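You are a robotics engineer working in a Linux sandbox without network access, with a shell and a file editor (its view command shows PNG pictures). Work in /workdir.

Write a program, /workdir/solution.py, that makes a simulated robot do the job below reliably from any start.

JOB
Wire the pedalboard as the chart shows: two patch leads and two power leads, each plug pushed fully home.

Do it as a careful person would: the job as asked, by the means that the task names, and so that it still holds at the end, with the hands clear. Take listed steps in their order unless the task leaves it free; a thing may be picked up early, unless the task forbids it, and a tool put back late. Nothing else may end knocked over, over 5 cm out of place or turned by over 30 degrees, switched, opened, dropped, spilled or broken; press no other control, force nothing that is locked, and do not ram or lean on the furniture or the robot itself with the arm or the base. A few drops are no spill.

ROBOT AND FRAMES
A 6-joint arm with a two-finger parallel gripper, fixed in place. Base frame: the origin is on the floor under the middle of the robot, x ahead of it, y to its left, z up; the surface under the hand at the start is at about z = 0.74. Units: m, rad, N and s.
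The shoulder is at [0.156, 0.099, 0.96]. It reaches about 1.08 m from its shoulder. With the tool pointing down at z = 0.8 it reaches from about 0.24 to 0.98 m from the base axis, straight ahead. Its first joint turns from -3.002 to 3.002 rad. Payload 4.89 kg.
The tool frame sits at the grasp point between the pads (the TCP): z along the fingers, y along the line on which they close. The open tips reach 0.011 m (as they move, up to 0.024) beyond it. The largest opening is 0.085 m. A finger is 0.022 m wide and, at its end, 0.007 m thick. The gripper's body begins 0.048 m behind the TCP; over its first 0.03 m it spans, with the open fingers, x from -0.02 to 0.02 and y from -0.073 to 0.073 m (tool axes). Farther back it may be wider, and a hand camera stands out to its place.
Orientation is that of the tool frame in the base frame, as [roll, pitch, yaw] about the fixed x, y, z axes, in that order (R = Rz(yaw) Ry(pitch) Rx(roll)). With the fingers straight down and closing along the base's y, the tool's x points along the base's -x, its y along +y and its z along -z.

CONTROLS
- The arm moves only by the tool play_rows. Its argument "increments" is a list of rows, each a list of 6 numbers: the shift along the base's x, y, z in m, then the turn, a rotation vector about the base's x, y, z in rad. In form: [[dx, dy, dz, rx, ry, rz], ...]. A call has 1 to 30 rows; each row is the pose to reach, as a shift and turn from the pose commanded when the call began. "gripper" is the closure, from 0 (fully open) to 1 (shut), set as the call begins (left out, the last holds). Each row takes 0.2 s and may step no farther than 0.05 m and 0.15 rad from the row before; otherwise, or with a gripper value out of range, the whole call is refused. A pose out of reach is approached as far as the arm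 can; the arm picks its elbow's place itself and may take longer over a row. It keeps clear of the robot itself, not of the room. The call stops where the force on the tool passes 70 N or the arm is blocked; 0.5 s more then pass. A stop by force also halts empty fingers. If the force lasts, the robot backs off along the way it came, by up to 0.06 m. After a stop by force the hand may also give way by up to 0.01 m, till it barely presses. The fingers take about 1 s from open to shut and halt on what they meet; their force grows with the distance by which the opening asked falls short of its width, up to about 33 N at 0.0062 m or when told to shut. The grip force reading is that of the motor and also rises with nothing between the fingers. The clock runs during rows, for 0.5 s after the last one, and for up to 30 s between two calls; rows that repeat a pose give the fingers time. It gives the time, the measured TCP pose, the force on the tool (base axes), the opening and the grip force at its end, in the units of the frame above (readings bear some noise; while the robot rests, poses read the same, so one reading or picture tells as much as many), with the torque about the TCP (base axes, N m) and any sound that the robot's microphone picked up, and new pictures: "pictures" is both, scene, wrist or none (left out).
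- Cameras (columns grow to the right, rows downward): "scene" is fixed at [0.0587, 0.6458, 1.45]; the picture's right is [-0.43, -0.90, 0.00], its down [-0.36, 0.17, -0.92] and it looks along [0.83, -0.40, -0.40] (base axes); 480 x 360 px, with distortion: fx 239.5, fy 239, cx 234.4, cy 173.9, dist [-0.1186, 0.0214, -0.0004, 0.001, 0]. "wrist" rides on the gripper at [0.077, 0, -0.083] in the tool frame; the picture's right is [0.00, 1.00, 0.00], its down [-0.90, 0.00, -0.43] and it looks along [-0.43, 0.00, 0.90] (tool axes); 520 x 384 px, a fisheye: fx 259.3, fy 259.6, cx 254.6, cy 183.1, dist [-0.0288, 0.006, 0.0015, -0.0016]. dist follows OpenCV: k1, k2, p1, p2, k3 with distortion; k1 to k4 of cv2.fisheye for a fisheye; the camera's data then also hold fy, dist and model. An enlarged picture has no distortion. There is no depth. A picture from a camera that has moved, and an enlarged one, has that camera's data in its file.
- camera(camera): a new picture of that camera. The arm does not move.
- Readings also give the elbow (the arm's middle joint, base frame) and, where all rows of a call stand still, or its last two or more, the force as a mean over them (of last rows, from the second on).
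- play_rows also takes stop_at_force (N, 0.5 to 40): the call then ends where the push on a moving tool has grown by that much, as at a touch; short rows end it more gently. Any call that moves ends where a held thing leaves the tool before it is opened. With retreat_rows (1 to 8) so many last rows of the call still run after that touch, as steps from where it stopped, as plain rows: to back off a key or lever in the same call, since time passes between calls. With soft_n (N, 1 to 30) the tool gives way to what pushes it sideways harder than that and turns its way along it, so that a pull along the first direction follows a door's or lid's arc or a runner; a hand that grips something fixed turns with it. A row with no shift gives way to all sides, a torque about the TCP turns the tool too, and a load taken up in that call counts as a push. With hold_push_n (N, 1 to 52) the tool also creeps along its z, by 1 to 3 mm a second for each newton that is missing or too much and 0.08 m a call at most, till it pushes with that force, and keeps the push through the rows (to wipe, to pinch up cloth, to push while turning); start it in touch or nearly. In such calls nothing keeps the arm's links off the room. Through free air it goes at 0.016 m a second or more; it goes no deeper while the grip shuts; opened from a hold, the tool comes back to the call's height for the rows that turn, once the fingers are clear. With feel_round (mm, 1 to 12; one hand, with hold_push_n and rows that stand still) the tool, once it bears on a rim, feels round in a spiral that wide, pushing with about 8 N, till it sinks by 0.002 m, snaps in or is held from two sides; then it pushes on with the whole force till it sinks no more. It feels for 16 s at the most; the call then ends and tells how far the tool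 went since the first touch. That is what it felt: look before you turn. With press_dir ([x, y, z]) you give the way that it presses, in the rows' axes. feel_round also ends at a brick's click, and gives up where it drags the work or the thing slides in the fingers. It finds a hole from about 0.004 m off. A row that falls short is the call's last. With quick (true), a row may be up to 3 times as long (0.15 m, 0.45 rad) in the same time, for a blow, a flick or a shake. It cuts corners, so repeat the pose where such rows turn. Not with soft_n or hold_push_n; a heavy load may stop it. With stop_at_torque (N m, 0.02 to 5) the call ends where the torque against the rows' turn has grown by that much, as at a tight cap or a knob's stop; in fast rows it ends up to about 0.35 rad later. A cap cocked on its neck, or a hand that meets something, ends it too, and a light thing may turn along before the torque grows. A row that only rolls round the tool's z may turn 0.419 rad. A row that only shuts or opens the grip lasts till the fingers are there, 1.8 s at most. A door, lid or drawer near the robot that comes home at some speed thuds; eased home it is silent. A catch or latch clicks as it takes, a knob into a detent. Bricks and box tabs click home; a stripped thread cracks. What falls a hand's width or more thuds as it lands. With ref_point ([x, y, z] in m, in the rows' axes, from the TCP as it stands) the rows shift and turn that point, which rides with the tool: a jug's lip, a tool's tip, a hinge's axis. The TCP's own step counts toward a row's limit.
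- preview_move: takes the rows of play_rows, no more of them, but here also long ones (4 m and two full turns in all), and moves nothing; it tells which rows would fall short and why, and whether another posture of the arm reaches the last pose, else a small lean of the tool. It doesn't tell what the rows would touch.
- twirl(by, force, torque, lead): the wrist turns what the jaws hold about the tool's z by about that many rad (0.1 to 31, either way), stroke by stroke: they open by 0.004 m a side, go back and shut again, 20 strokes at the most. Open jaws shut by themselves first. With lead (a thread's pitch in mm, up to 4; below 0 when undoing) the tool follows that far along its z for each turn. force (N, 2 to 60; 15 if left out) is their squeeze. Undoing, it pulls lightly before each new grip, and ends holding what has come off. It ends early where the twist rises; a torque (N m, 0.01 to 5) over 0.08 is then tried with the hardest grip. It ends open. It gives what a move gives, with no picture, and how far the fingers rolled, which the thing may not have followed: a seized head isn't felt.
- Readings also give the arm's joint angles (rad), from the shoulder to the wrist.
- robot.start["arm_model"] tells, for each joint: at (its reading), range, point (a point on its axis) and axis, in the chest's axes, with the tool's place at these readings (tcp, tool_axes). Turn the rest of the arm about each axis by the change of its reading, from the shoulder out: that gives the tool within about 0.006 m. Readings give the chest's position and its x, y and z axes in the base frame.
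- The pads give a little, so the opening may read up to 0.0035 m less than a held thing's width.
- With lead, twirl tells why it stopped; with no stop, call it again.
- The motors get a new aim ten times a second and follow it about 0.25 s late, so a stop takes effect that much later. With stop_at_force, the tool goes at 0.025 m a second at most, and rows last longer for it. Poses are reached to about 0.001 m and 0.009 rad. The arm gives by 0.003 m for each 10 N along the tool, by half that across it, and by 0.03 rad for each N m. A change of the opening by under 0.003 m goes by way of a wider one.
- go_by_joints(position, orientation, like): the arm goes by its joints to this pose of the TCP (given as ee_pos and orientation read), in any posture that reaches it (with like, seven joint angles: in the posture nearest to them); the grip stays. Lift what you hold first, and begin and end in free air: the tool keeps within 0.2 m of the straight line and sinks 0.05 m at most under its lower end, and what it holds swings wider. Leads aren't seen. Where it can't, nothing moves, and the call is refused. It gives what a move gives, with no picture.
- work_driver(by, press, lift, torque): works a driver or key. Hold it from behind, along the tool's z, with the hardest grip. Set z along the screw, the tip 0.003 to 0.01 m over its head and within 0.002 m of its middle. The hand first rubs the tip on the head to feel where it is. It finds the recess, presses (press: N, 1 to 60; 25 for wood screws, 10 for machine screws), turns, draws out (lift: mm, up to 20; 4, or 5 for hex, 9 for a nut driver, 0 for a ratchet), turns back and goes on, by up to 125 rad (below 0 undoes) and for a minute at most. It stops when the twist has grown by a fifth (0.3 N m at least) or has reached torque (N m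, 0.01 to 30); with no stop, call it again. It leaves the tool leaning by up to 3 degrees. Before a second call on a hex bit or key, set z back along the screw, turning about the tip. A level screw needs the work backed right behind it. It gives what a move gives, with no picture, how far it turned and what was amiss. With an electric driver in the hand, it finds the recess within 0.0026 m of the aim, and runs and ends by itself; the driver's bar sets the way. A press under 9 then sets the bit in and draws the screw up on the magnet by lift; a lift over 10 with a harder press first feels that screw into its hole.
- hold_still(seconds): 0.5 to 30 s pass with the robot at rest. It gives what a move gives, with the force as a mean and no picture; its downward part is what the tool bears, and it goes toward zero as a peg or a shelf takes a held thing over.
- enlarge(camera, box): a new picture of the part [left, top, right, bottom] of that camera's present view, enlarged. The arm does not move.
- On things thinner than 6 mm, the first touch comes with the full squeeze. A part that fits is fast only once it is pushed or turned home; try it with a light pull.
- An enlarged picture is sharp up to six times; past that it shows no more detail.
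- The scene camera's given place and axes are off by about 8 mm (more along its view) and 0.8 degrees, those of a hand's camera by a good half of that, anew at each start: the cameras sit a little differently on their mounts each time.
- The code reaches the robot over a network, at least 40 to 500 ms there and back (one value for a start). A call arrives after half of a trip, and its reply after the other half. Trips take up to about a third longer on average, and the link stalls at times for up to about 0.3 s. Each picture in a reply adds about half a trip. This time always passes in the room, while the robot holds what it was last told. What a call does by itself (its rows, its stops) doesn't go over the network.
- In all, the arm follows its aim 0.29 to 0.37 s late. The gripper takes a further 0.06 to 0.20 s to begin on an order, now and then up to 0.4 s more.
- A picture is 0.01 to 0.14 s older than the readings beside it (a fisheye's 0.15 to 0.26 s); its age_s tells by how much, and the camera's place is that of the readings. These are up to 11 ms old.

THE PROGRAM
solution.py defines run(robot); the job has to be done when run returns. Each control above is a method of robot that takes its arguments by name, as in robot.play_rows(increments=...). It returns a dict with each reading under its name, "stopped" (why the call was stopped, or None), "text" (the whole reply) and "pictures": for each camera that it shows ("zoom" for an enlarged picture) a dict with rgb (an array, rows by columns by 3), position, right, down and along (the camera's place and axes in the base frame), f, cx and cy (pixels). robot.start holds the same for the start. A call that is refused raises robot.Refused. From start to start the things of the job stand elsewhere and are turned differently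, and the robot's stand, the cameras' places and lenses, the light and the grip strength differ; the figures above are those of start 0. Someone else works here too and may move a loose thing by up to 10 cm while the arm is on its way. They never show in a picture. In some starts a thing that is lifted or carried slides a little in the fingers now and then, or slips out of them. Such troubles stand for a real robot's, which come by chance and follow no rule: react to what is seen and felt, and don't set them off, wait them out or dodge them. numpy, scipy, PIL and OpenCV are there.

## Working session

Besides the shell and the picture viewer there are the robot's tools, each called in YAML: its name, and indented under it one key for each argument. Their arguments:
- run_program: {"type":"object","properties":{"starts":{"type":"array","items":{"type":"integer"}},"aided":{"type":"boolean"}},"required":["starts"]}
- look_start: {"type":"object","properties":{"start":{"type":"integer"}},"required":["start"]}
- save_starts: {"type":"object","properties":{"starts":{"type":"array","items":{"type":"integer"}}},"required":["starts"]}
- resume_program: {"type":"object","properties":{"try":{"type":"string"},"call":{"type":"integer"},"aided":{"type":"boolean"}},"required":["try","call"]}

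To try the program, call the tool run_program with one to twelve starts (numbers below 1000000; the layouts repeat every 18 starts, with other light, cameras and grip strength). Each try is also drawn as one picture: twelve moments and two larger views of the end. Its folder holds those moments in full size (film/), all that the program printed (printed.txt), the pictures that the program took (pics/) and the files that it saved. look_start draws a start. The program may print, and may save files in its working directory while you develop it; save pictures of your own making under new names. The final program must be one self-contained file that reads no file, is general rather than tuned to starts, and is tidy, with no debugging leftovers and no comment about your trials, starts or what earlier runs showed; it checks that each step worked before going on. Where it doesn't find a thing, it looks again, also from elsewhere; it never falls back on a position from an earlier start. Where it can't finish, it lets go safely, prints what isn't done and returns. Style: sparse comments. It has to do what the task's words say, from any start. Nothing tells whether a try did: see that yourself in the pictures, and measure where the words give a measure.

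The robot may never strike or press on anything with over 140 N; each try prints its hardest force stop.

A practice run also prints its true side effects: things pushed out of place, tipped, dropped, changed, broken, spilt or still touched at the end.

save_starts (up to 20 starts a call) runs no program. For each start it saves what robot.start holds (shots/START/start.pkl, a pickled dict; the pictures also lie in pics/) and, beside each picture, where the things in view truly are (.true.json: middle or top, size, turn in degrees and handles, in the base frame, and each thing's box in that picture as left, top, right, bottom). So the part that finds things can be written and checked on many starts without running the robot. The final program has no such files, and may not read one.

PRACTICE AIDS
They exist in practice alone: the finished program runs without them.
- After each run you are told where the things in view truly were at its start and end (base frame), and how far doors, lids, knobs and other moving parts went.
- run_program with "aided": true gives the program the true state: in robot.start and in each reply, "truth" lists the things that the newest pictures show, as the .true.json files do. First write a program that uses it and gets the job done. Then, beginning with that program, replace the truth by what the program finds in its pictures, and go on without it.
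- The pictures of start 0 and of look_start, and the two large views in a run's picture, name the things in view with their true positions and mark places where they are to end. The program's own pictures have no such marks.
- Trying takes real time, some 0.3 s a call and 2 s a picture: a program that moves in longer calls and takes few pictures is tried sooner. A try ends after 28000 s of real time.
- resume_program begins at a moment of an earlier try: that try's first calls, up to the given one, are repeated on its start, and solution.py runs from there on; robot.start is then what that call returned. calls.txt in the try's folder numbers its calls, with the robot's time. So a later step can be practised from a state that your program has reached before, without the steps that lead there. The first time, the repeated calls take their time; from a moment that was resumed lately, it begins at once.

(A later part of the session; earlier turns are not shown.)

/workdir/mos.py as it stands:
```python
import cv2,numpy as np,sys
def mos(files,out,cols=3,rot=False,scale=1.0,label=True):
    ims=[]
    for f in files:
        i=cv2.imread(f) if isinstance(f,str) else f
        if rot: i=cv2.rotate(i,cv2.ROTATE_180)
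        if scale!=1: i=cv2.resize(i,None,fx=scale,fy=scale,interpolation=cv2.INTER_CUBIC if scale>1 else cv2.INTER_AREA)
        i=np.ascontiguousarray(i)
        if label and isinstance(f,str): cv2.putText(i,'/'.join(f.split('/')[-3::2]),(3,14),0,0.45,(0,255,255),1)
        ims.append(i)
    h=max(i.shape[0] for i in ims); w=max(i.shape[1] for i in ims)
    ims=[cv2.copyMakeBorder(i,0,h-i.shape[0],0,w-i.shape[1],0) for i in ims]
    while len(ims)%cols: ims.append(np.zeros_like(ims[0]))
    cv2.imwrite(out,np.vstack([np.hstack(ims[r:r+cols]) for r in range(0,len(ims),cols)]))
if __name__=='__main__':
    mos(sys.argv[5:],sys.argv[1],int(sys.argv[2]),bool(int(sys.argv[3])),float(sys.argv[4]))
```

View /workdir/v/a.png

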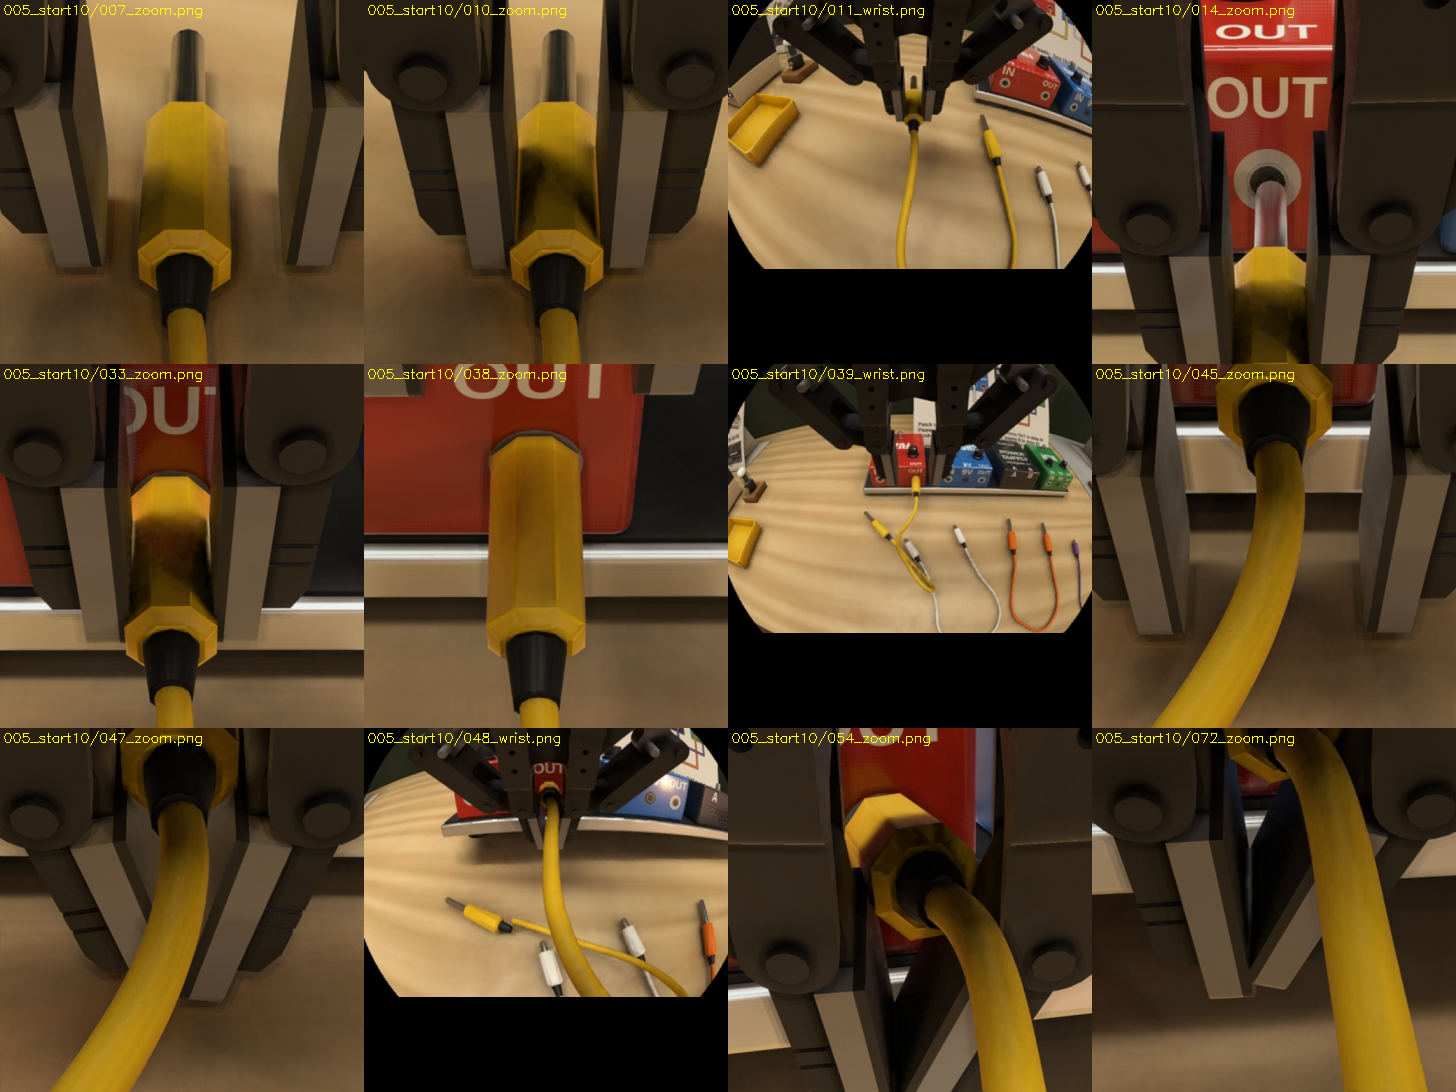

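```bash
cd /workdir; df -h . | tail -1; mkdir -p src
cat > src/10_core.py <<'EOF'
"""Wire the pedalboard: two patch leads, then two power leads."""
import cv2
import numpy as np
from scipy import ndimage
from scipy.optimize import least_squares
from scipy.spatial.transform import Rotation as Rot

MM = 1e-3
UP = np.array([0.0, 0.0, 1.0])
TABLE_Z = 0.74
CAM_PLACE = np.array([0.077, 0.0, -0.0835])
CAM_AXES = np.array([[0.0, 1.0, 0.0], [-0.9026, 0.0, -0.4305], [-0.4305, 0.0, 0.9026]])


class Trouble(Exception):
    """A step did not work out."""


def heading(yaw, pitch=0.0):
    return np.array([np.cos(yaw) * np.cos(pitch), np.sin(yaw) * np.cos(pitch), np.sin(pitch)])


def wrap(angle):
    return (angle + np.pi) % (2 * np.pi) - np.pi


def hand_turn(yaw, lean):
    """Fingers down, leaning forward by `lean` along the heading `yaw`."""
    return Rot.from_euler('ZY', [yaw, -lean]) * Rot.from_euler('y', np.pi)


class View:
    """A wrist picture with its camera, corrected by the mount's error."""

    def __init__(self, pic, mount):
        self.pic = pic
        self.rgb = pic.get('rgb')
        axes = np.array([pic['right'], pic['down'], pic['along']], float)
        self.tool_R = Rot.from_matrix(axes.T @ CAM_AXES)
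        self.place = np.asarray(pic['position'], float) + mount[:3] @ axes
        self.axes = Rot.from_rotvec(mount[3:]).as_matrix().T @ axes
        self.f = np.array([pic['f'], pic.get('fy', pic['f'])], float)
        self.centre = np.array([pic['cx'], pic['cy']], float)
        self.dist = pic['dist'] if pic.get('model') == 'fisheye' else None

    def bend(self, angle):
        return angle * (1 + sum(k * angle ** (2 * i + 2) for i, k in enumerate(self.dist)))

    def project(self, points):
        q = (np.asarray(points) - self.place) @ self.axes.T
        if self.dist is None:
            scale = 1 / np.maximum(q[..., 2], 1e-4)
        else:
            r = np.hypot(q[..., 0], q[..., 1]) + 1e-12
            scale = self.bend(np.arctan2(r, q[..., 2])) / r
        return q[..., :2] * scale[..., None] * self.f + self.centre

    def on_level(self, pixel, z):
        xy = (np.asarray(pixel, float) - self.centre) / self.f
        depth = 1.0
        if self.dist is not None:
            r = angle = np.linalg.norm(xy) + 1e-12
            for _ in range(6):
                angle += r - self.bend(angle)
            depth = r / np.tan(angle)
        ray = np.r_[xy, depth] @ self.axes
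        return self.place + ray * (z - self.place[2]) / min(ray[2], -1e-3)

    def sample(self, points, image=None):
        """The picture's values at a 2-D array of points."""
        uv = self.project(points).astype(np.float32)
        image = self.rgb if image is None else image
        return cv2.remap(image.astype(np.float32), uv[..., 0], uv[..., 1], cv2.INTER_LINEAR)


class Arm:
    def __init__(self, robot):
        self.robot = robot
        self.lens = {k: v for k, v in robot.start['pictures']['wrist'].items() if k != 'rgb'}
        self.size = robot.start['pictures']['wrist']['rgb'].shape[1::-1]
        self.mount = np.zeros(6)
        self.read(robot.start)
        self.aim_p, self.aim_R, self.samples = self.p, self.R, 1

    def read(self, reply):
        self.reply = reply
        self.p = np.array(reply['ee_pos'], float)
        self.R = Rot.from_euler('xyz', reply['orientation'])
        self.force = np.array(reply.get('mean force', reply['force']), float)
        self.width = reply['grip_width']

    def move(self, *poses, step=0.04, hold=0, free=True, **options):
        """Go through (place, turn) poses. False if the move was stopped."""
        path, p0, R0 = [], self.aim_p, self.aim_R
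        for p, R in poses:
            turn = (R * R0.inv()).as_rotvec()
            n = int(max(1, np.ceil(np.linalg.norm(p - p0) / step),
                        np.ceil(np.linalg.norm(turn) / min(0.13, max(0.04, 5 * step)))))
            path += [(p0 + (p - p0) * k / n, Rot.from_rotvec(turn * k / n) * R0) for k in range(1, n + 1)]
            p0, R0 = p, R
        path += [(p0, R0)] * hold
        while path:
            part, path = path[:20], path[20:]
            rows = [np.r_[p - self.aim_p, (R * self.aim_R.inv()).as_rotvec()].tolist() for p, R in part]
            self.read(self.robot.play_rows(increments=rows, **options))
            options.pop('gripper', None)
            if self.reply['stopped']:
                self.aim_p, self.aim_R, self.samples = self.p, self.R, 1
                return False
            self.aim_p, self.aim_R = part[-1]
        if free and poses:
            # The joints move in coarse steps, so the commanded pose is known only as a mean of readings.
            self.samples = min(self.samples + 1, 6)
            self.aim_p = self.aim_p + (self.p - self.aim_p) / self.samples
            self.aim_R = Rot.from_rotvec((self.R * self.aim_R.inv()).as_rotvec() / self.samples) * self.aim_R
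        return True

    def shift(self, by, **options):
        return self.move((self.aim_p + by, self.aim_R), **options)

    def grip(self, opening):
        self.move(hold=3, gripper=float(np.clip(1 - opening / 0.085, 0, 1)))

    def rest(self):
        self.read(self.robot.hold_still(seconds=0.5))

    def look(self):
        return View(self.robot.camera(camera='wrist')['pictures']['wrist'], self.mount)

    def zoom(self, target, radius):
        """An enlarged picture of a ball of that radius round the target."""
        axes = self.R.apply(CAM_AXES)
        view = View(dict(self.lens, position=self.p + self.R.apply(CAM_PLACE),
                         right=axes[0], down=axes[1], along=axes[2]), self.mount)
        half = np.clip(view.f[0] * np.arctan(radius / np.linalg.norm(target - view.place)), 30, 170)
        middle = np.clip(view.project(target), half, np.array(self.size) - half)
        box = [int(round(v)) for v in (*(middle - half), *(middle + half))]
        return View(self.robot.enlarge(camera='wrist', box=box)['pictures']['zoom'], self.mount)

    @staticmethod
    def facing(target, yaw, lean, distance):
        """The pose from which the camera looks straight at the target."""
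        R = hand_turn(yaw, lean)
        return target - R.apply(CAM_AXES[2] * distance + CAM_PLACE), R
EOF
cat > src/20_board.py <<'EOF'


# Sockets along the pedals' common front, in mm to the left of the board's middle.
PEDALS = {
    'fuzz': {'IN': 204.5, 'OUT': 142.5},
    'chorus': {'IN': 87.0, '9V': 56.0, 'OUT': 25.0},
    'supply': {'A': -39.0, 'B': -79.0},
    'delay': {'IN': -142.5, '9V': -173.5, 'OUT': -204.5},
}
SOCKET_HEIGHT = 0.042


def pedal_middle(pedal):
    return np.mean(list(PEDALS[pedal].values())) * MM


def ring_pattern(label, pitch):
    """Zero-mean template of a socket and the disc that it covers."""
    jack = label in ('IN', 'OUT')
    reach = 6.6 if jack else 5.1
    g = np.arange(-int(reach * MM / pitch), int(reach * MM / pitch) + 1) * pitch / MM
    r = np.hypot(g[None], g[:, None])
    edge = lambda at: np.tanh((r - at) / 0.35)
    disc = (r <= reach).astype(np.float32)
    shape = edge(3.65) if jack else edge(3.1) - edge(3.9)
    shape = (shape - (shape * disc).sum() / disc.sum()) * disc
    return (shape / np.linalg.norm(shape)).astype(np.float32), disc


def ring_match(grey, label, pitch):
    shape, disc = ring_pattern(label, pitch)
    total = cv2.filter2D(grey, -1, disc)
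    spread = cv2.filter2D(grey * grey, -1, disc) - total * total / disc.sum()
    return cv2.filter2D(grey, -1, shape) / np.sqrt(np.maximum(spread, 0) + 4 * disc.sum())


def peak(score):
    """Sub-pixel (row, column) and height of a map's maximum."""
    i, j = np.unravel_index(score[1:-1, 1:-1].argmax(), np.array(score.shape) - 2)
    bump = lambda a, b, c: np.clip((a - c) / min(2 * (a - 2 * b + c), -1e-9), -1, 1)
    return (np.array([i + 1 + bump(*score[i:i + 3, j + 1]), j + 1 + bump(*score[i + 1, j:j + 3])]),
            score[i + 1, j + 1])


class Board:
    """The pedalboard: the middle of its row of sockets and the heading into them."""

    def __init__(self, middle, yaw):
        self.middle, self.yaw = np.array(middle, float), yaw
        self.inward, self.left = heading(yaw), heading(yaw + np.pi / 2)
        self.table = self.middle[2] - SOCKET_HEIGHT

    def at(self, left, inward=0.0, up=0.0):
        return self.middle + left * self.left + inward * self.inward + up * UP

    def socket(self, pedal, label):
        return self.at(PEDALS[pedal][label] * MM)

    def front(self, view, middle, half_width, half_height, pitch):
        """The picture, laid flat on the pedals' front round `middle`."""
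        across = np.arange(-round(half_width / pitch), round(half_width / pitch) + 1) * pitch
        up = np.arange(-round(half_height / pitch), round(half_height / pitch) + 1) * pitch
        grid = middle + across[None, :, None] * self.left + up[:, None, None] * UP
        return view.sample(grid, view.rgb.min(axis=2))

    def ring(self, view, near, label, slack):
        """Where on the front a socket shows within `slack` of `near`, and how well."""
        pitch = 0.2 * MM
        k = round(7 * MM / pitch)
        score = ring_match(self.front(view, near, slack + 7 * MM, slack + 7 * MM, pitch), label, pitch)[k:-k, k:-k]
        spot, quality = peak(score)
        up, left = (spot - (np.array(score.shape) - 1) / 2) * pitch
        return near + up * UP + left * self.left, quality

    def rings(self, view, pedal, slack, labels=None):
        """Pixels of a pedal's sockets, found together as a row."""
        pitch, best = 0.4 * MM, (0.0, None)
        labels = list(labels or PEDALS[pedal])
        offsets = {s: PEDALS[pedal][s] * MM - pedal_middle(pedal) for s in labels}
        for depth in np.linspace(-slack, slack, 2 * int(slack / 0.006) + 3):
            middle = self.at(pedal_middle(pedal), depth)
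            grey = self.front(view, middle, slack + 0.04, 0.02, pitch)
            score = np.mean([np.roll(cv2.dilate(ring_match(grey, s, pitch), np.ones((5, 5))),
                                     -round(offsets[s] / pitch), axis=1) for s in labels], axis=0)[18:-18, 98:-98]
            spot, quality = peak(cv2.GaussianBlur(score, (0, 0), 1.5))
            up, left = (spot - (np.array(score.shape) - 1) / 2) * pitch
            if quality > best[0]:
                best = quality, middle + up * UP + left * self.left
        if best[0] < 0.55:
            return {}
        found = {s: self.ring(view, best[1] + offsets[s] * self.left, s, 2.5 * MM) for s in labels}
        return {s: view.project(spot) for s, (spot, quality) in found.items() if quality > 0.6}


def spot_board(view):
    """The board's rough place, from the row of red, blue and green pedals."""
    r, g, b = cv2.GaussianBlur(view.rgb.astype(np.float32), (0, 0), 1).transpose(2, 0, 1) + 4
    masks = {'fuzz': (r > 2.1 * g) & (r > 2.1 * b) & (r > 50),
             'chorus': (b > 1.3 * r) & (b > 1.03 * g) & (b > 45),
             'delay': (g > 1.17 * r) & (g > 1.25 * b) & (g > 45)}
    spots = []
    for mask in masks.values():
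        mask = cv2.morphologyEx(mask.astype(np.uint8), cv2.MORPH_OPEN, np.ones((2, 2)))
        mask = cv2.morphologyEx(mask, cv2.MORPH_CLOSE, np.ones((5, 5)))
        _, _, stats, middles = cv2.connectedComponentsWithStats(mask)
        big = [i for i in np.argsort(-stats[1:, 4])[:6] + 1 if stats[i, 4] > 120]
        spots.append([view.on_level(middles[i], TABLE_Z + 0.058) for i in big])
    lefts, best = np.array([pedal_middle(p) for p in masks]), (0.03, None)
    for row in ([a, b, c] for a in spots[0] for b in spots[1] for c in spots[2]):
        along = row[0] - row[2]
        yaw = np.arctan2(along[1], along[0]) - np.pi / 2
        middles = np.array(row) - lefts[:, None] * heading(yaw + np.pi / 2)
        middle = middles.mean(axis=0) - 0.032 * heading(yaw)
        misfit = np.linalg.norm(middles - middles.mean(axis=0), axis=1).max()
        if misfit < best[0] and abs(wrap(yaw)) < 1.0 and np.hypot(*middle[:2]) < 1.1:
            best = misfit, Board([*middle[:2], TABLE_Z + SOCKET_HEIGHT], wrap(yaw))
    return best[1]


def fit_board(board, sightings, mount, calibrate):
    """Fit the board, and if asked the camera's mount, to (picture, pedal, pixels) sightings."""
    def unpack(x):
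        return Board(board.middle + x[:3] * MM, board.yaw + x[3] * MM), (mount + x[4:] * MM if calibrate else mount)

    def misses(x):
        trial, trial_mount = unpack(x)
        out = []
        for pic, pedal, pixels in sightings:
            view = View(pic, trial_mount)
            for label, pixel in pixels.items():
                spot = trial.socket(pedal, label)
                out += list((view.project(spot) - pixel) / view.f * np.linalg.norm(spot - view.place) / MM)
        return np.array(out)

    spread = np.array([50, 50, 1.5, 60, 4, 4, 7, 7, 7, 7]) if calibrate else np.array([10, 10, 0.15, 15])
    x = least_squares(lambda x: np.r_[misses(x) / 0.15, x / spread], np.zeros(len(spread)),
                      loss='soft_l1', f_scale=2.0, diff_step=None).x
    return (*unpack(x), np.sqrt(np.mean(misses(x) ** 2)) * MM)
EOF
cat > src/dev.py <<'EOF'


import pickle, time
class Spy:
    def __init__(s, robot):
        s._r = robot; s.start = robot.start; s.Refused = robot.Refused; s.log = []; s.tag = ''; s.n = 0
        s.truth = robot.start.get('truth'); s.txt = open('trace.txt', 'w'); s.extra = []; s.npic = 0
    def __getattr__(s, name):
        f = getattr(s._r, name)
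        def call(**kw):
            r = f(**kw); s.n += 1
            if r.get('truth'): s.truth = r['truth']
            e = {k: v for k, v in r.items() if k not in ('pictures', 'text')}
            e['pictures'] = {c: {k: v for k, v in p.items() if k != 'rgb'} for c, p in r.get('pictures', {}).items()}
            s.npic += len(e['pictures'])
            e.update(call=name, n=s.n, tag=s.tag, kw=kw, where=[f.function for f in __import__('inspect').stack(0)[1:6]]); s.log.append(e)
            o = {k: v for k, v in kw.items() if k != 'increments'}
            if 'ee_pos' in r:
                snd = [l for l in r['text'].split('\n') if any(w in l for w in ('sound', 'click', 'thud', 'heard'))]
                s.say(f"  #{s.n} {name[:4]}{len(kw.get('increments', []))} {e['where'][1:3]} {o or ''} t{r['t']} p{r['ee_pos']} F{r.get('mean force', r['force'])} w{r['grip_width']} {r['stopped'] or ''} {snd or ''}")
            else: s.say(f"  #{s.n} {name} pic{s.npic - 1} {e['where'][1:3]}")
            return r
        return call
    def say(s, *a):
        print(*a, file=s.txt, flush=True)
    def save(s): pickle.dump(dict(log=s.log, extra=s.extra), open('log.pkl', 'wb'))
EOF
cat > src/e_survey.py <<'EOF'


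def run(robot):
    robot = Spy(robot); rad = np.radians
    try:
        arm = Arm(robot)
        arm.move((np.array([0.68, 0.0, 1.06]), hand_turn(0, rad(28))), hold=1)
        robot.tag = 'over'; v = arm.look(); board = spot_board(v)
        pb = [t for t in robot.truth if t['name'] == 'pedalboard']
        if pb:
            yw = rad(pb[0]['yaw'] + 90); tb = Board([*(np.array(pb[0]['centre']) - 0.07 * heading(yw))[:2], 0.782], yw)
            print('truth', tb.middle.round(4), round(np.degrees(yw)))
        if board is None: print('no board'); board = tb
        print('coarse', board.middle.round(4), np.degrees(board.yaw).round(1))
        robot.tag = 'chart'
        arm.move((np.array([board.middle[0] - 0.2, board.middle[1] - 0.03, 1.0]), hand_turn(0, rad(62))), hold=1)
        arm.zoom(board.at(-0.03, 0.27, 0.09), 0.24)
        sight = []; robot.tag = 'cal'
        for pedal, yaw, lean, dist in [('chorus', 0, 30, .22), ('fuzz', -30, 35, .2), ('chorus', 35, 15, .19), ('supply', -35, 40, .24), ('delay', 30, 35, .2), ('delay', -10, 10, .25), ('supply', 25, 45, .18), ('fuzz', 10, 25, .28)]:
            t = board.at(pedal_middle(pedal))
            arm.move(arm.facing(t, board.yaw + rad(yaw), rad(lean), dist)); arm.rest()
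            v = arm.zoom(t, 0.06 if sight else 0.075)
            px = board.rings(v, pedal, 0.012 if len(sight) > 1 else 0.03)
            if px:
                sight.append((v.pic, pedal, px)); board, m, rms = fit_board(board, sight, np.zeros(6), True); arm.mount = m
                robot.extra.append(({k: x for k, x in v.pic.items() if k != 'rgb'}, pedal, px))
            robot.say(pedal, len(px), board.middle.round(4), np.degrees(board.yaw).round(2), (arm.mount * 1e3).round(1), round(rms * 1e3, 3))
        print(sum(len(s[2]) for s in sight), board.middle.round(4), np.degrees(board.yaw).round(2), (arm.mount * 1e3).round(1), round(rms * 1e3, 3))
        robot.tag = 'top'
        arm.shift(0.1 * UP)
        for left in (0.2, 0, -0.2):
            t = board.at(left, -0.12, -0.036)
            arm.move(arm.facing(t, board.yaw, rad(-10), 0.3), hold=2)
            arm.zoom(t - 0.04 * board.inward, 0.15)
        arm.look()
    finally:
        robot.save()
EOF
cat src/10_core.py src/20_board.py src/dev.py src/e_survey.py > solution.py
```

```text
/dev/vda        252G  1.5G   80G   2% /
```

run_program:
  starts: [7,3]
  aided: true

```text
start 7: the program ran to its end; ended at 45 s after 36 calls; force stops 0; side effects: none; picture: runs/006_start7/film.png
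truly, at the start (base frame, m): yellow patch lead middle [0.735, 0.139, 0.745]; yellow patch plug middle [0.847, 0.151, 0.747], turned -104.0 degrees; yellow patch plug middle [0.826, 0.073, 0.747], turned -104.0 degrees; white power lead middle [0.737, 0.075, 0.743]; white power plug middle [0.835, 0.035, 0.746], turned -90.0 degrees; orange patch lead middle [0.696, -0.028, 0.744]; orange patch plug middle [0.806, -0.046, 0.747], turned -120.0 degrees; orange patch plug middle [0.766, -0.115, 0.747], turned -120.0 degrees; purple power lead middle [0.763, -0.167, 0.745]; purple power plug middle [0.852, -0.099, 0.746], turned -83.0 degrees; purple power plug middle [0.862, -0.179, 0.746], turned -83.0 degrees
truly, at the end (base frame, m): yellow patch lead middle [0.735, 0.139, 0.745]; yellow patch plug middle [0.847, 0.151, 0.747], turned -104.0 degrees; yellow patch plug middle [0.826, 0.073, 0.747], turned -104.0 degrees; white power lead middle [0.737, 0.075, 0.743]; white power plug middle [0.835, 0.115, 0.746], turned -90.0 degrees; white power plug middle [0.835, 0.035, 0.746], turned -90.0 degrees; orange patch lead middle [0.696, -0.028, 0.744]; orange patch plug middle [0.806, -0.046, 0.747], turned -120.0 degrees; orange patch plug middle [0.766, -0.115, 0.747], turned -120.0 degrees; purple power lead middle [0.763, -0.167, 0.745]; purple power plug middle [0.852, -0.099, 0.746], turned -83.0 degrees; purple power plug middle [0.862, -0.179, 0.746], turned -83.0 degrees; pedalboard middle [0.977, 0.028, 0.781], turned -89.0 degrees; tailpiece stud middle [0.78, -0.452, 0.756], turned -90.0 degrees; bridge middle [0.915, -0.455, 0.769], turned -90.0 degrees; parts board middle [0.85, -0.48, 0.751], turned -90.0 degrees
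truth [0.907  0.0268 0.782 ] 1
coarse [0.9265 0.0263 0.782 ] 2.9
20 [0.9078 0.027  0.7813] 0.86 [-0.7 -0.3  0.3 -2.4  0.7  1. ] 0.2

start 3: the program ran to its end; ended at 52 s after 36 calls; force stops 0; side effects: none; picture: runs/006_start3/film.png
truly, at the start (base frame, m): yellow patch lead middle [0.638, 0.118, 0.745]; yellow patch plug middle [0.715, 0.199, 0.747], turned -63.0 degrees; yellow patch plug middle [0.751, 0.129, 0.747], turned -65.0 degrees; white power lead middle [0.646, 0.045, 0.743]; white power plug middle [0.752, 0.06, 0.746], turned -99.0 degrees; orange patch lead middle [0.627, -0.055, 0.744]; orange patch plug middle [0.737, -0.095, 0.747], turned -127.0 degrees; orange patch plug middle [0.686, -0.141, 0.747], turned -122.0 degrees; purple power lead middle [0.621, -0.271, 0.743]; purple power plug middle [0.724, -0.241, 0.746], turned -96.0 degrees; purple power plug middle [0.715, -0.321, 0.746], turned -96.0 degrees
truly, at the end (base frame, m): yellow patch lead middle [0.638, 0.118, 0.745]; yellow patch plug middle [0.715, 0.199, 0.747], turned -63.0 degrees; yellow patch plug middle [0.751, 0.129, 0.747], turned -65.0 degrees; white power lead middle [0.646, 0.045, 0.743]; white power plug middle [0.752, 0.06, 0.746], turned -99.0 degrees; white power plug middle [0.732, -0.015, 0.746], turned -106.0 degrees; orange patch lead middle [0.627, -0.055, 0.744]; orange patch plug middle [0.737, -0.095, 0.747], turned -127.0 degrees; orange patch plug middle [0.686, -0.141, 0.747], turned -122.0 degrees; purple power lead middle [0.621, -0.271, 0.743]; purple power plug middle [0.724, -0.241, 0.746], turned -96.0 degrees; purple power plug middle [0.715, -0.321, 0.746], turned -96.0 degrees; tailpiece stud middle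 [0.68, -0.502, 0.756], turned -90.0 degrees; bridge middle [0.815, -0.505, 0.769], turned -90.0 degrees; parts board middle [0.75, -0.53, 0.751], turned -90.0 degrees; pedalboard middle [0.884, -0.075, 0.781], turned -89.0 degrees
truth [ 0.814  -0.0762  0.782 ] 1
coarse [ 0.8322 -0.072   0.782 ] 1.7
20 [ 0.8159 -0.0763  0.7816] 1.48 [-2.   0.7  4.2  2.4  1.7 -1.4] 0.258
```

```bash
cd /workdir; ls runs; grep -v '#' runs/*_start7/trace.txt runs/*_start3/trace.txt -h; grep -h -i 'stop\|short' runs/*_start[37]/trace.txt
```

```text
002_start10
003_start10
004_start10
005_start10
006_start3
006_start7
chorus 3 [0.9076 0.0274 0.7819] 1.01 [-0.   0.5 -0.7 -0.3 -0.  -0.8] 0.01
fuzz 2 [0.9081 0.0273 0.7818] 0.56 [-0.5  1.   0.4 -0.   1.3  3.3] 0.026
chorus 3 [0.9077 0.0271 0.781 ] 0.56 [-1.3 -0.   0.7 -0.7  3.7  4.7] 0.071
supply 2 [0.9079 0.0267 0.7803] 0.66 [-1.7 -0.1  1.   2.   3.8  3.6] 0.083
delay 3 [0.9083 0.0267 0.781 ] 0.9 [-3.2 -0.5  1.1 -3.1 11.3  1.5] 0.115
delay 3 [0.9082 0.0269 0.7817] 0.87 [-2.4 -0.   0.5 -3.3  8.3  1.5] 0.112
supply 2 [0.9082 0.0269 0.7817] 0.87 [-2.6  0.   0.5 -3.4  9.5  1.6] 0.113
fuzz 2 [0.9078 0.027  0.7813] 0.86 [-0.7 -0.3  0.3 -2.4  0.7  1. ] 0.2
chorus 3 [ 0.8134 -0.0748  0.7821] 1.36 [ 0.  -0.7  1.9  0.4 -0.  -0.3] 0.006
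fuzz 2 [ 0.8168 -0.0755  0.7821] 1.42 [-0.5  0.9  4.4 -1.  -1.5 -0.9] 0.018
chorus 3 [ 0.8162 -0.0767  0.781 ] 1.52 [-3.1  0.3  4.6  2.   4.7 -0.6] 0.115
supply 2 [ 0.8159 -0.0765  0.781 ] 1.41 [-2.7  0.5  4.5  3.5  4.1  0.5] 0.113
delay 3 [ 0.8163 -0.077   0.7801] 1.57 [-4.1 -0.5  5.4  1.7  9.3 -1.5] 0.133
delay 3 [ 0.8163 -0.0766  0.7815] 1.5 [-4.   0.3  4.5 -0.1 10.1 -1.1] 0.142
supply 2 [ 0.8163 -0.0767  0.7817] 1.54 [-4.3 -0.3  4.6 -3.9 11.3 -1.2] 0.163
fuzz 2 [ 0.8159 -0.0763  0.7816] 1.48 [-2.   0.7  4.2  2.4  1.7 -1.4] 0.258
```

run_program:
  starts: [0,1,2,4,5,6,8,9]
  aided: true

```text
start 0: the program ran to its end; ended at 65 s after 36 calls; force stops 0; side effects: none; picture: runs/007_start0/film.png
truly, at the start (base frame, m): yellow patch lead middle [0.708, 0.332, 0.744]; yellow patch plug middle [0.806, 0.388, 0.747], turned -81.0 degrees; yellow patch plug middle [0.818, 0.309, 0.747], turned -81.0 degrees; white power lead middle [0.645, 0.098, 0.743]; white power plug middle [0.698, 0.19, 0.746], turned -52.0 degrees; white power plug middle [0.747, 0.127, 0.746], turned -52.0 degrees; orange patch lead middle [0.578, -0.04, 0.744]; orange patch plug middle [0.662, 0.035, 0.747], turned -69.0 degrees; orange patch plug middle [0.69, -0.04, 0.747], turned -69.0 degrees; purple power lead middle [0.626, -0.197, 0.743]; purple power plug middle [0.727, -0.164, 0.746], turned -94.0 degrees; purple power plug middle [0.721, -0.244, 0.746], turned -94.0 degrees; tailpiece stud middle [0.68, -0.402, 0.756], turned -90.0 degrees; tailpiece stud middle [0.68, -0.458, 0.756], turned -90.0 degrees; parts board middle [0.75, -0.43, 0.751], turned -90.0 degrees
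truly, at the end (base frame, m): yellow patch lead middle [0.708, 0.332, 0.744]; yellow patch plug middle [0.806, 0.388, 0.747], turned -81.0 degrees; yellow patch plug middle [0.818, 0.309, 0.747], turned -81.0 degrees; white power lead middle [0.645, 0.098, 0.743]; white power plug middle [0.698, 0.19, 0.746], turned -52.0 degrees; white power plug middle [0.747, 0.127, 0.746], turned -52.0 degrees; orange patch lead middle [0.578, -0.04, 0.744]; orange patch plug middle [0.662, 0.035, 0.747], turned -69.0 degrees; orange patch plug middle [0.69, -0.04, 0.747], turned -69.0 degrees; purple power lead middle [0.626, -0.197, 0.743]; purple power plug middle [0.727, -0.164, 0.746], turned -94.0 degrees; purple power plug middle [0.721, -0.244, 0.746], turned -94.0 degrees; tailpiece stud middle [0.68, -0.402, 0.756], turned -90.0 degrees; bridge middle [0.815, -0.405, 0.769], turned -90.0 degrees; pedalboard middle [0.876, 0.029, 0.781], turned -91.0 degrees; parts board middle [0.75, -0.43, 0.751], turned -90.0 degrees
truth [0.806  0.0302 0.782 ] -1
coarse [0.8231 0.0275 0.782 ] -0.7
20 [0.8069 0.0302 0.782 ] -0.64 [-1.   0.1  3.6  5.   9.  -5.3] 0.25

start 1: the program ran to its end; ended at 63 s after 36 calls; force stops 0; side effects: none; picture: runs/007_start1/film.png
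truly, at the start (base frame, m): yellow patch lead middle [0.699, 0.218, 0.744]; yellow patch plug middle [0.809, 0.241, 0.747], turned -99.0 degrees; yellow patch plug middle [0.797, 0.162, 0.747], turned -99.0 degrees; white power lead middle [0.728, 0.025, 0.743]; white power plug middle [0.816, 0.086, 0.746], turned -77.0 degrees; orange patch lead middle [0.696, -0.101, 0.744]; orange patch plug middle [0.799, -0.056, 0.747], turned -87.0 degrees; orange patch plug middle [0.803, -0.136, 0.747], turned -87.0 degrees; purple power lead middle [0.692, -0.25, 0.743]; purple power plug middle [0.777, -0.185, 0.746], turned -75.0 degrees; purple power plug middle [0.798, -0.262, 0.746], turned -75.0 degrees
truly, at the end (base frame, m): yellow patch lead middle [0.699, 0.218, 0.744]; yellow patch plug middle [0.809, 0.241, 0.747], turned -99.0 degrees; yellow patch plug middle [0.797, 0.162, 0.747], turned -99.0 degrees; white power lead middle [0.728, 0.025, 0.743]; white power plug middle [0.816, 0.086, 0.746], turned -77.0 degrees; white power plug middle [0.833, 0.008, 0.746], turned -77.0 degrees; orange patch lead middle [0.696, -0.101, 0.744]; orange patch plug middle [0.799, -0.056, 0.747], turned -87.0 degrees; orange patch plug middle [0.803, -0.136, 0.747], turned -87.0 degrees; purple power lead middle [0.692, -0.25, 0.743]; purple power plug middle [0.777, -0.185, 0.746], turned -75.0 degrees; purple power plug middle [0.798, -0.262, 0.746], turned -75.0 degrees; tailpiece stud middle [0.78, -0.452, 0.756], turned -90.0 degrees; bridge middle [0.915, -0.455, 0.769], turned -90.0 degrees; parts board middle [0.85, -0.48, 0.751], turned -90.0 degrees; tailpiece stud middle [0.78, -0.508, 0.756], turned -90.0 degrees
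truth [ 0.904 -0.051  0.782] 0
coarse [ 0.9219 -0.0548  0.782 ] 1.1
20 [ 0.9048 -0.0527  0.7812] 0.26 [ 3.3 -2.8 -6.1  0.8  2.5 -5.4] 0.259

start 2: the program ran to its end; ended at 53 s after 36 calls; force stops 0; side effects: none; picture: runs/007_start2/film.png
truly, at the start (base frame, m): yellow patch lead middle [0.654, 0.13, 0.743]; yellow patch plug middle [0.755, 0.18, 0.747], turned -85.0 degrees; yellow patch plug middle [0.762, 0.1, 0.747], turned -85.0 degrees; white power lead middle [0.757, 0.047, 0.743]; white power plug middle [0.861, 0.085, 0.746], turned -98.0 degrees; orange patch lead middle [0.736, -0.12, 0.744]; orange patch plug middle [0.837, -0.071, 0.747], turned -85.0 degrees; orange patch plug middle [0.844, -0.15, 0.747], turned -85.0 degrees; purple power lead middle [0.727, -0.362, 0.743]; purple power plug middle [0.801, -0.285, 0.746], turned -66.0 degrees; purple power plug middle [0.833, -0.358, 0.746], turned -66.0 degrees
truly, at the end (base frame, m): yellow patch lead middle [0.654, 0.13, 0.743]; yellow patch plug middle [0.755, 0.18, 0.747], turned -85.0 degrees; yellow patch plug middle [0.762, 0.1, 0.747], turned -85.0 degrees; white power lead middle [0.757, 0.047, 0.743]; white power plug middle [0.861, 0.085, 0.746], turned -98.0 degrees; white power plug middle [0.849, 0.006, 0.746], turned -98.0 degrees; orange patch lead middle [0.736, -0.12, 0.744]; orange patch plug middle [0.837, -0.071, 0.747], turned -85.0 degrees; orange patch plug middle [0.844, -0.15, 0.747], turned -85.0 degrees; purple power lead middle [0.727, -0.362, 0.743]; purple power plug middle [0.801, -0.285, 0.746], turned -66.0 degrees; purple power plug middle [0.833, -0.358, 0.746], turned -66.0 degrees; tailpiece stud middle [0.78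, -0.502, 0.756], turned -90.0 degrees; bridge middle [0.915, -0.505, 0.769], turned -90.0 degrees; parts board middle [0.85, -0.53, 0.751], turned -90.0 degrees; tailpiece stud middle [0.78, -0.558, 0.756], turned -90.0 degrees
truth [ 0.9141 -0.0827  0.782 ] 3
coarse [ 0.9318 -0.0793  0.782 ] 4.5
20 [ 0.9143 -0.0821  0.7818] 2.67 [ 0.2 -2.5  1.2 -2.3 -4.2  1.3] 0.246

start 4: the program ran to its end; ended at 46 s after 36 calls; force stops 0; side effects: none; picture: runs/007_start4/film.png
truly, at the start (base frame, m): yellow patch lead middle [0.715, 0.301, 0.744]; yellow patch plug middle [0.821, 0.337, 0.747], turned -92.0 degrees; yellow patch plug middle [0.818, 0.257, 0.747], turned -92.0 degrees; white power lead middle [0.701, 0.167, 0.743]; white power plug middle [0.801, 0.204, 0.746], turned -92.0 degrees; white power plug middle [0.798, 0.124, 0.746], turned -92.0 degrees; orange patch lead middle [0.728, 0.018, 0.744]; orange patch plug middle [0.825, 0.075, 0.747], turned -80.0 degrees; orange patch plug middle [0.839, -0.003, 0.747], turned -80.0 degrees; purple power lead middle [0.747, -0.116, 0.743]
truly, at the end (base frame, m): yellow patch lead middle [0.715, 0.301, 0.744]; yellow patch plug middle [0.821, 0.337, 0.747], turned -92.0 degrees; yellow patch plug middle [0.818, 0.257, 0.747], turned -92.0 degrees; white power lead middle [0.701, 0.167, 0.743]; white power plug middle [0.801, 0.204, 0.746], turned -92.0 degrees; white power plug middle [0.798, 0.124, 0.746], turned -92.0 degrees; orange patch lead middle [0.728, 0.018, 0.744]; orange patch plug middle [0.825, 0.075, 0.747], turned -80.0 degrees; orange patch plug middle [0.839, -0.003, 0.747], turned -80.0 degrees; purple power lead middle [0.747, -0.116, 0.743];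 purple power plug middle [0.83, -0.048, 0.746], turned -73.0 degrees; purple power plug middle [0.853, -0.125, 0.746], turned -73.0 degrees; tailpiece stud middle [0.78, -0.352, 0.756], turned -90.0 degrees; bridge middle [0.915, -0.355, 0.769], turned -90.0 degrees; parts board middle [0.85, -0.38, 0.751], turned -90.0 degrees; pedalboard middle [0.976, 0.063, 0.781], turned -91.0 degrees
truth [0.906  0.0642 0.782 ] -1
coarse [0.9137 0.0596 0.782 ] 0.8
20 [0.9072 0.0638 0.7815] -0.5 [ 2.3  2.8 -1.   1.5 -4.5  4.7] 0.191

start 5: the program ran to its end; ended at 61 s after 36 calls; force stops 0; side effects: none; picture: runs/007_start5/film.png
truly, at the start (base frame, m): yellow patch lead middle [0.66, 0.119, 0.743]; yellow patch plug middle [0.754, 0.181, 0.747], turned -77.0 degrees; yellow patch plug middle [0.772, 0.103, 0.747], turned -77.0 degrees; white power lead middle [0.74, 0.074, 0.742]; white power plug middle [0.846, 0.117, 0.746], turned -122.0 degrees; white power plug middle [0.803, 0.049, 0.746], turned -122.0 degrees; orange patch lead middle [0.702, -0.184, 0.745]; orange patch plug middle [0.79, -0.116, 0.747], turned -73.0 degrees; orange patch plug middle [0.815, -0.191, 0.747], turned -74.0 degrees; purple power lead middle [0.715, -0.278, 0.743]; purple power plug middle [0.821, -0.263, 0.746], turned -104.0 degrees; purple power plug middle [0.801, -0.34, 0.746], turned -104.0 degrees; pedalboard middle [0.98, -0.075, 0.781], turned -91.0 degrees
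truly, at the end (base frame, m): yellow patch lead middle [0.66, 0.119, 0.743]; yellow patch plug middle [0.754, 0.181, 0.747], turned -77.0 degrees; yellow patch plug middle [0.772, 0.103, 0.747], turned -77.0 degrees; white power lead middle [0.74, 0.074, 0.742]; white power plug middle [0.846, 0.117, 0.746], turned -122.0 degrees; white power plug middle [0.803, 0.049, 0.746], turned -122.0 degrees; orange patch lead middle [0.702, -0.184, 0.745]; orange patch plug middle [0.79, -0.116, 0.747], turned -73.0 degrees; orange patch plug middle [0.815, -0.191, 0.747], turned -74.0 degrees; purple power lead middle [0.715, -0.278, 0.743]; purple power plug middle [0.821, -0.263, 0.746], turned -104.0 degrees; purple power plug middle [0.801, -0.34, 0.746], turned -104.0 degrees; tailpiece stud middle [0.78, -0.502, 0.756], turned -90.0 degrees; pedalboard middle [0.98, -0.075, 0.781], turned -91.0 degrees; bridge middle [0.915, -0.505, 0.769], turned -90.0 degrees; parts board middle [0.85, -0.53, 0.751], turned -90.0 degrees
truth [ 0.91   -0.0738  0.782 ] -1
coarse [ 0.9202 -0.0688  0.782 ] -1.4
20 [ 0.9106 -0.0726  0.782 ] -1.15 [-1.7 -3.2 -0.1 -3.3  0.6  2.7] 0.279

start 6: the program ran to its end; ended at 51 s after 36 calls; force stops 0; side effects: none; picture: runs/007_start6/film.png
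truly, at the start (base frame, m): yellow patch lead middle [0.618, 0.262, 0.744]; yellow patch plug middle [0.73, 0.257, 0.747], turned -113.0 degrees; yellow patch plug middle [0.699, 0.184, 0.747], turned -113.0 degrees; white power lead middle [0.66, 0.023, 0.743]; white power plug middle [0.759, 0.063, 0.746], turned -90.0 degrees; white power plug middle [0.759, -0.017, 0.746], turned -90.0 degrees; orange patch lead middle [0.607, -0.019, 0.745]; orange patch plug middle [0.711, 0.022, 0.747], turned -89.0 degrees; orange patch plug middle [0.712, -0.058, 0.747], turned -89.0 degrees; purple power lead middle [0.577, -0.185, 0.743]; purple power plug middle [0.669, -0.131, 0.746], turned -82.0 degrees; purple power plug middle [0.68, -0.21, 0.746], turned -82.0 degrees; pedalboard middle [0.888, -0.062, 0.781], turned -93.0 degrees
truly, at the end (base frame, m): yellow patch lead middle [0.618, 0.262, 0.744]; yellow patch plug middle [0.73, 0.257, 0.747], turned -113.0 degrees; yellow patch plug middle [0.699, 0.184, 0.747], turned -113.0 degrees; white power lead middle [0.66, 0.023, 0.743]; white power plug middle [0.759, 0.063, 0.746], turned -90.0 degrees; white power plug middle [0.759, -0.017, 0.746], turned -90.0 degrees; orange patch lead middle [0.607, -0.019, 0.745]; orange patch plug middle [0.711, 0.022, 0.747], turned -89.0 degrees; orange patch plug middle [0.712, -0.058, 0.747], turned -89.0 degrees; purple power lead middle [0.577, -0.185, 0.743]; purple power plug middle [0.669, -0.131, 0.746], turned -82.0 degrees; purple power plug middle [0.68, -0.21, 0.746], turned -82.0 degrees; tailpiece stud middle [0.68, -0.502, 0.756], turned -90.0 degrees; pedalboard middle [0.888, -0.062, 0.781], turned -93.0 degrees; bridge middle [0.815, -0.505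, 0.769], turned -90.0 degrees; parts board middle [0.75, -0.53, 0.751], turned -90.0 degrees
truth [ 0.8181 -0.0583  0.782 ] -3
coarse [ 0.841  -0.0561  0.782 ] -1.1
20 [ 0.8193 -0.0584  0.7819] -2.91 [-2.9 -0.9 -2.8  0.8  2.  -2.3] 0.259

start 8: the program ran to its end; ended at 51 s after 36 calls; force stops 0; side effects: none; picture: runs/007_start8/film.png
truly, at the start (base frame, m): yellow patch lead middle [0.572, 0.284, 0.745]; yellow patch plug middle [0.66, 0.353, 0.747], turned -73.0 degrees; yellow patch plug middle [0.684, 0.277, 0.747], turned -73.0 degrees; white power lead middle [0.631, 0.221, 0.743]; white power plug middle [0.737, 0.227, 0.746], turned -110.0 degrees; white power plug middle [0.712, 0.151, 0.746], turned -109.0 degrees; orange patch lead middle [0.604, 0.076, 0.744]; orange patch plug middle [0.716, 0.082, 0.747], turned -108.0 degrees; orange patch plug middle [0.692, 0.005, 0.747], turned -108.0 degrees; purple power lead middle [0.647, -0.086, 0.743]; purple power plug middle [0.744, -0.042, 0.746], turned -88.0 degrees; purple power plug middle [0.747, -0.122, 0.746], turned -88.0 degrees
truly, at the end (base frame, m): yellow patch lead middle [0.572, 0.284, 0.745]; yellow patch plug middle [0.66, 0.353, 0.747], turned -73.0 degrees; yellow patch plug middle [0.684, 0.277, 0.747], turned -73.0 degrees; white power lead middle [0.631, 0.221, 0.743]; white power plug middle [0.737, 0.227, 0.746], turned -110.0 degrees; white power plug middle [0.712, 0.151, 0.746], turned -109.0 degrees; orange patch lead middle [0.604, 0.076, 0.744]; orange patch plug middle [0.716, 0.082, 0.747], turned -108.0 degrees; orange patch plug middle [0.692, 0.005, 0.747], turned -108.0 degrees; purple power lead middle [0.647, -0.086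, 0.743]; purple power plug middle [0.744, -0.042, 0.746], turned -88.0 degrees; purple power plug middle [0.747, -0.122, 0.746], turned -88.0 degrees; tailpiece stud middle [0.68, -0.352, 0.756], turned -90.0 degrees; pedalboard middle [0.87, 0.096, 0.781], turned -88.0 degrees; bridge middle [0.815, -0.355, 0.769], turned -90.0 degrees; parts board middle [0.75, -0.38, 0.751], turned -90.0 degrees
truth [0.8    0.0936 0.782 ] 2
coarse [0.8165 0.087  0.782 ] 2.8
20 [0.8015 0.0937 0.7816] 1.94 [ 1.3  3.8 -2.2  2.4  1.1  1.5] 0.252

start 9: the program ran to its end; ended at 54 s after 36 calls; force stops 0; side effects: none; picture: runs/007_start9/film.png
truly, at the start (base frame, m): yellow patch lead middle [0.692, 0.215, 0.745]; yellow patch plug middle [0.8, 0.246, 0.747], turned -94.0 degrees; yellow patch plug middle [0.794, 0.167, 0.747], turned -95.0 degrees; white power lead middle [0.739, 0.173, 0.743]; white power plug middle [0.839, 0.21, 0.746], turned -92.0 degrees; white power plug middle [0.836, 0.13, 0.746], turned -92.0 degrees; orange patch lead middle [0.719, 0.048, 0.744]; orange patch plug middle [0.83, 0.035, 0.747], turned -117.0 degrees; orange patch plug middle [0.794, -0.036, 0.747], turned -117.0 degrees; purple power lead middle [0.709, -0.11, 0.743]; purple power plug middle [0.816, -0.109, 0.746], turned -112.0 degrees; purple power plug middle [0.786, -0.184, 0.746], turned -112.0 degrees
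truly, at the end (base frame, m): yellow patch lead middle [0.692, 0.215, 0.745]; yellow patch plug middle [0.8, 0.246, 0.747], turned -94.0 degrees; yellow patch plug middle [0.794, 0.167, 0.747], turned -95.0 degrees; white power lead middle [0.739, 0.173, 0.743]; white power plug middle [0.839, 0.21, 0.746], turned -92.0 degrees; white power plug middle [0.836, 0.13, 0.746], turned -92.0 degrees; orange patch lead middle [0.719, 0.048, 0.744]; orange patch plug middle [0.83, 0.035, 0.747], turned -117.0 degrees; orange patch plug middle [0.794, -0.036, 0.747], turned -117.0 degrees; purple power lead middle [0.709, -0.11, 0.743]; purple power plug middle [0.816, -0.109, 0.746], turned -112.0 degrees; purple power plug middle [0.786, -0.184, 0.746], turned -112.0 degrees; tailpiece stud middle [0.78, -0.352, 0.756], turned -90.0 degrees; pedalboard middle [0.979, 0.119, 0.781], turned -87.0 degrees; bridge middle [0.915, -0.355, 0.769], turned -90.0 degrees; parts board middle [0.85, -0.38, 0.751], turned -90.0 degrees
truth [0.9091 0.1153 0.782 ] 3
coarse [0.9203 0.1116 0.782 ] 4.8
20 [0.9097 0.1156 0.7818] 2.83 [-2.5  0.8 -2.2 -6.6  4.4 -3.7] 0.275
```

```bash
cd /workdir; cat > lib.py <<'EOF'
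import glob,pickle,os,cv2,numpy as np
def load(run):
    d=pickle.load(open(run+'/log.pkl','rb'))
    files=sorted(f for f in glob.glob(run+'/pics/*.png') if not os.path.basename(f).startswith('000_'))
    k=0; pics=[]
    for e in d['log']:
        for c,p in sorted(e['pictures'].items()):
            p['file']=files[k]; k+=1; p['e']=e; pics.append(p)
    d['pics']=pics
    return d
def rgb(p):
    if 'rgb' not in p: p['rgb']=cv2.imread(p['file'])[...,::-1].copy()
    return p
def code(*names):
    return '\n'.join(open(f).read() for f in sorted(glob.glob('/workdir/src/[0-9]*.py')) if not names or any(n in f for n in names))
EOF
cat > cal1.py <<'EOF'
from lib import *; exec(code())
runs=sorted(glob.glob('runs/00[67]_*')); D=[load(r)['extra'] for r in runs]
keys=[(p,l) for p in PEDALS for l in PEDALS[p]]
def res(x,mode):
    out=[]
    for i,S in enumerate(D):
        y=x[:10*len(D)].reshape(-1,10)[i]; g=x[10*len(D):]
        b=Board([.85+y[0]*MM,y[1]*MM,.782],y[3]*MM)
        for pic,pedal,px in S:
            v=View(pic,y[4:]*MM)
            for l,uv in px.items():
                j=keys.index((pedal,l)); P=b.socket(pedal,l)+g[j]*MM*b.left+g[10+j]*MM*b.inward+g[20+j]*MM*UP
                out+=list((v.project(P)-uv)/v.f*np.linalg.norm(P-v.place)/MM)
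    return np.r_[out,x[:10*len(D)].reshape(-1,10)[:,2],x[10*len(D):][:20]*.01,x[10*len(D):][20:]*.01]
s=least_squares(res,np.zeros(10*len(D)+30),args=(0,),x_scale=1.0)
n=40*len(D); print(np.sqrt(np.mean(s.fun[:n]**2)))
np.set_printoptions(linewidth=200,suppress=True,precision=2)
g=s.x[10*len(D):].reshape(3,10); print(np.array([PEDALS[p][l] for p,l in keys])+g[0]); print(g[1:]); print(s.x[:10*len(D)].reshape(-1,10))
r=s.fun[:n].reshape(len(D),20,2); print(r.mean(0).T); print(r.std(0).T)
EOF
python3 cal1.py; python3 - <<'EOF'
from lib import *; from mos import mos
mos([[p for p in load(r)['pics'] if p['e']['tag']=='chart'][0]['file'] for r in sorted(glob.glob('runs/00[67]_*'))],'v/a.png',5,True,0.6)
EOF
```

```text
0.08551746806014043
[ 205.21  142.81   87.28   56.08   24.85  -38.77  -79.06 -142.77 -173.96 -205.18]
[[ 0.32 -0.12 -0.03 -0.1  -0.19 -0.14 -0.06  0.16  0.09  0.04]
 [-0.4  -0.38 -0.19 -0.28 -0.39 -0.22 -0.37 -0.17 -0.28 -0.42]]
[[-34.33 -76.38  -0.    25.4   -1.48   0.33   2.49   1.06  -1.     2.84]
 [ 57.72  26.99  -0.    14.48  -0.48  -0.23  -1.63  -3.16  -0.43   5.55]
 [-43.35  30.14   0.   -11.96  -0.39  -0.6    1.9    3.56   5.66  -1.27]
 [ 54.58 -52.53   0.     4.09   4.39  -2.44  -8.27   0.97  -1.43  -1.14]
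 [ 64.06 -82.16   0.    46.05   0.87  -3.03  -0.52  -3.47  -7.12   5.67]
 [ 57.09  63.76   0.    -9.14   2.59   2.68  -2.94   0.65  -5.88   9.03]
 [ 60.41 -72.74   0.   -20.81  -1.29  -4.05  -1.54  -5.21  -2.     7.43]
 [-30.91 -58.48  -0.   -51.13  -2.03  -1.51  -4.35  -0.38  -1.96   1.67]
 [-48.72  93.67  -0.    33.08   1.83   3.56  -4.08   1.28  -1.66   5.89]
 [ 59.43 115.53   0.    48.75  -1.44   0.36  -3.87  -7.66  -0.7    0.48]]
[[ 0.01  0.   -0.   -0.    0.   -0.01 -0.    0.   -0.   -0.   -0.    0.    0.01  0.   -0.   -0.   -0.   -0.    0.   -0.  ]
 [ 0.01  0.01 -0.   -0.01  0.   -0.02 -0.01  0.01 -0.01 -0.01  0.   -0.   -0.01 -0.    0.01  0.01  0.01  0.01  0.01 -0.01]]
[[0.09 0.08 0.07 0.1  0.09 0.07 0.07 0.07 0.09 0.08 0.08 0.08 0.1  0.1  0.1  0.11 0.09 0.08 0.09 0.08]
 [0.09 0.09 0.1  0.08 0.1  0.06 0.06 0.07 0.07 0.08 0.09 0.08 0.08 0.06 0.06 0.06 0.13 0.14 0.05 0.06]]
```

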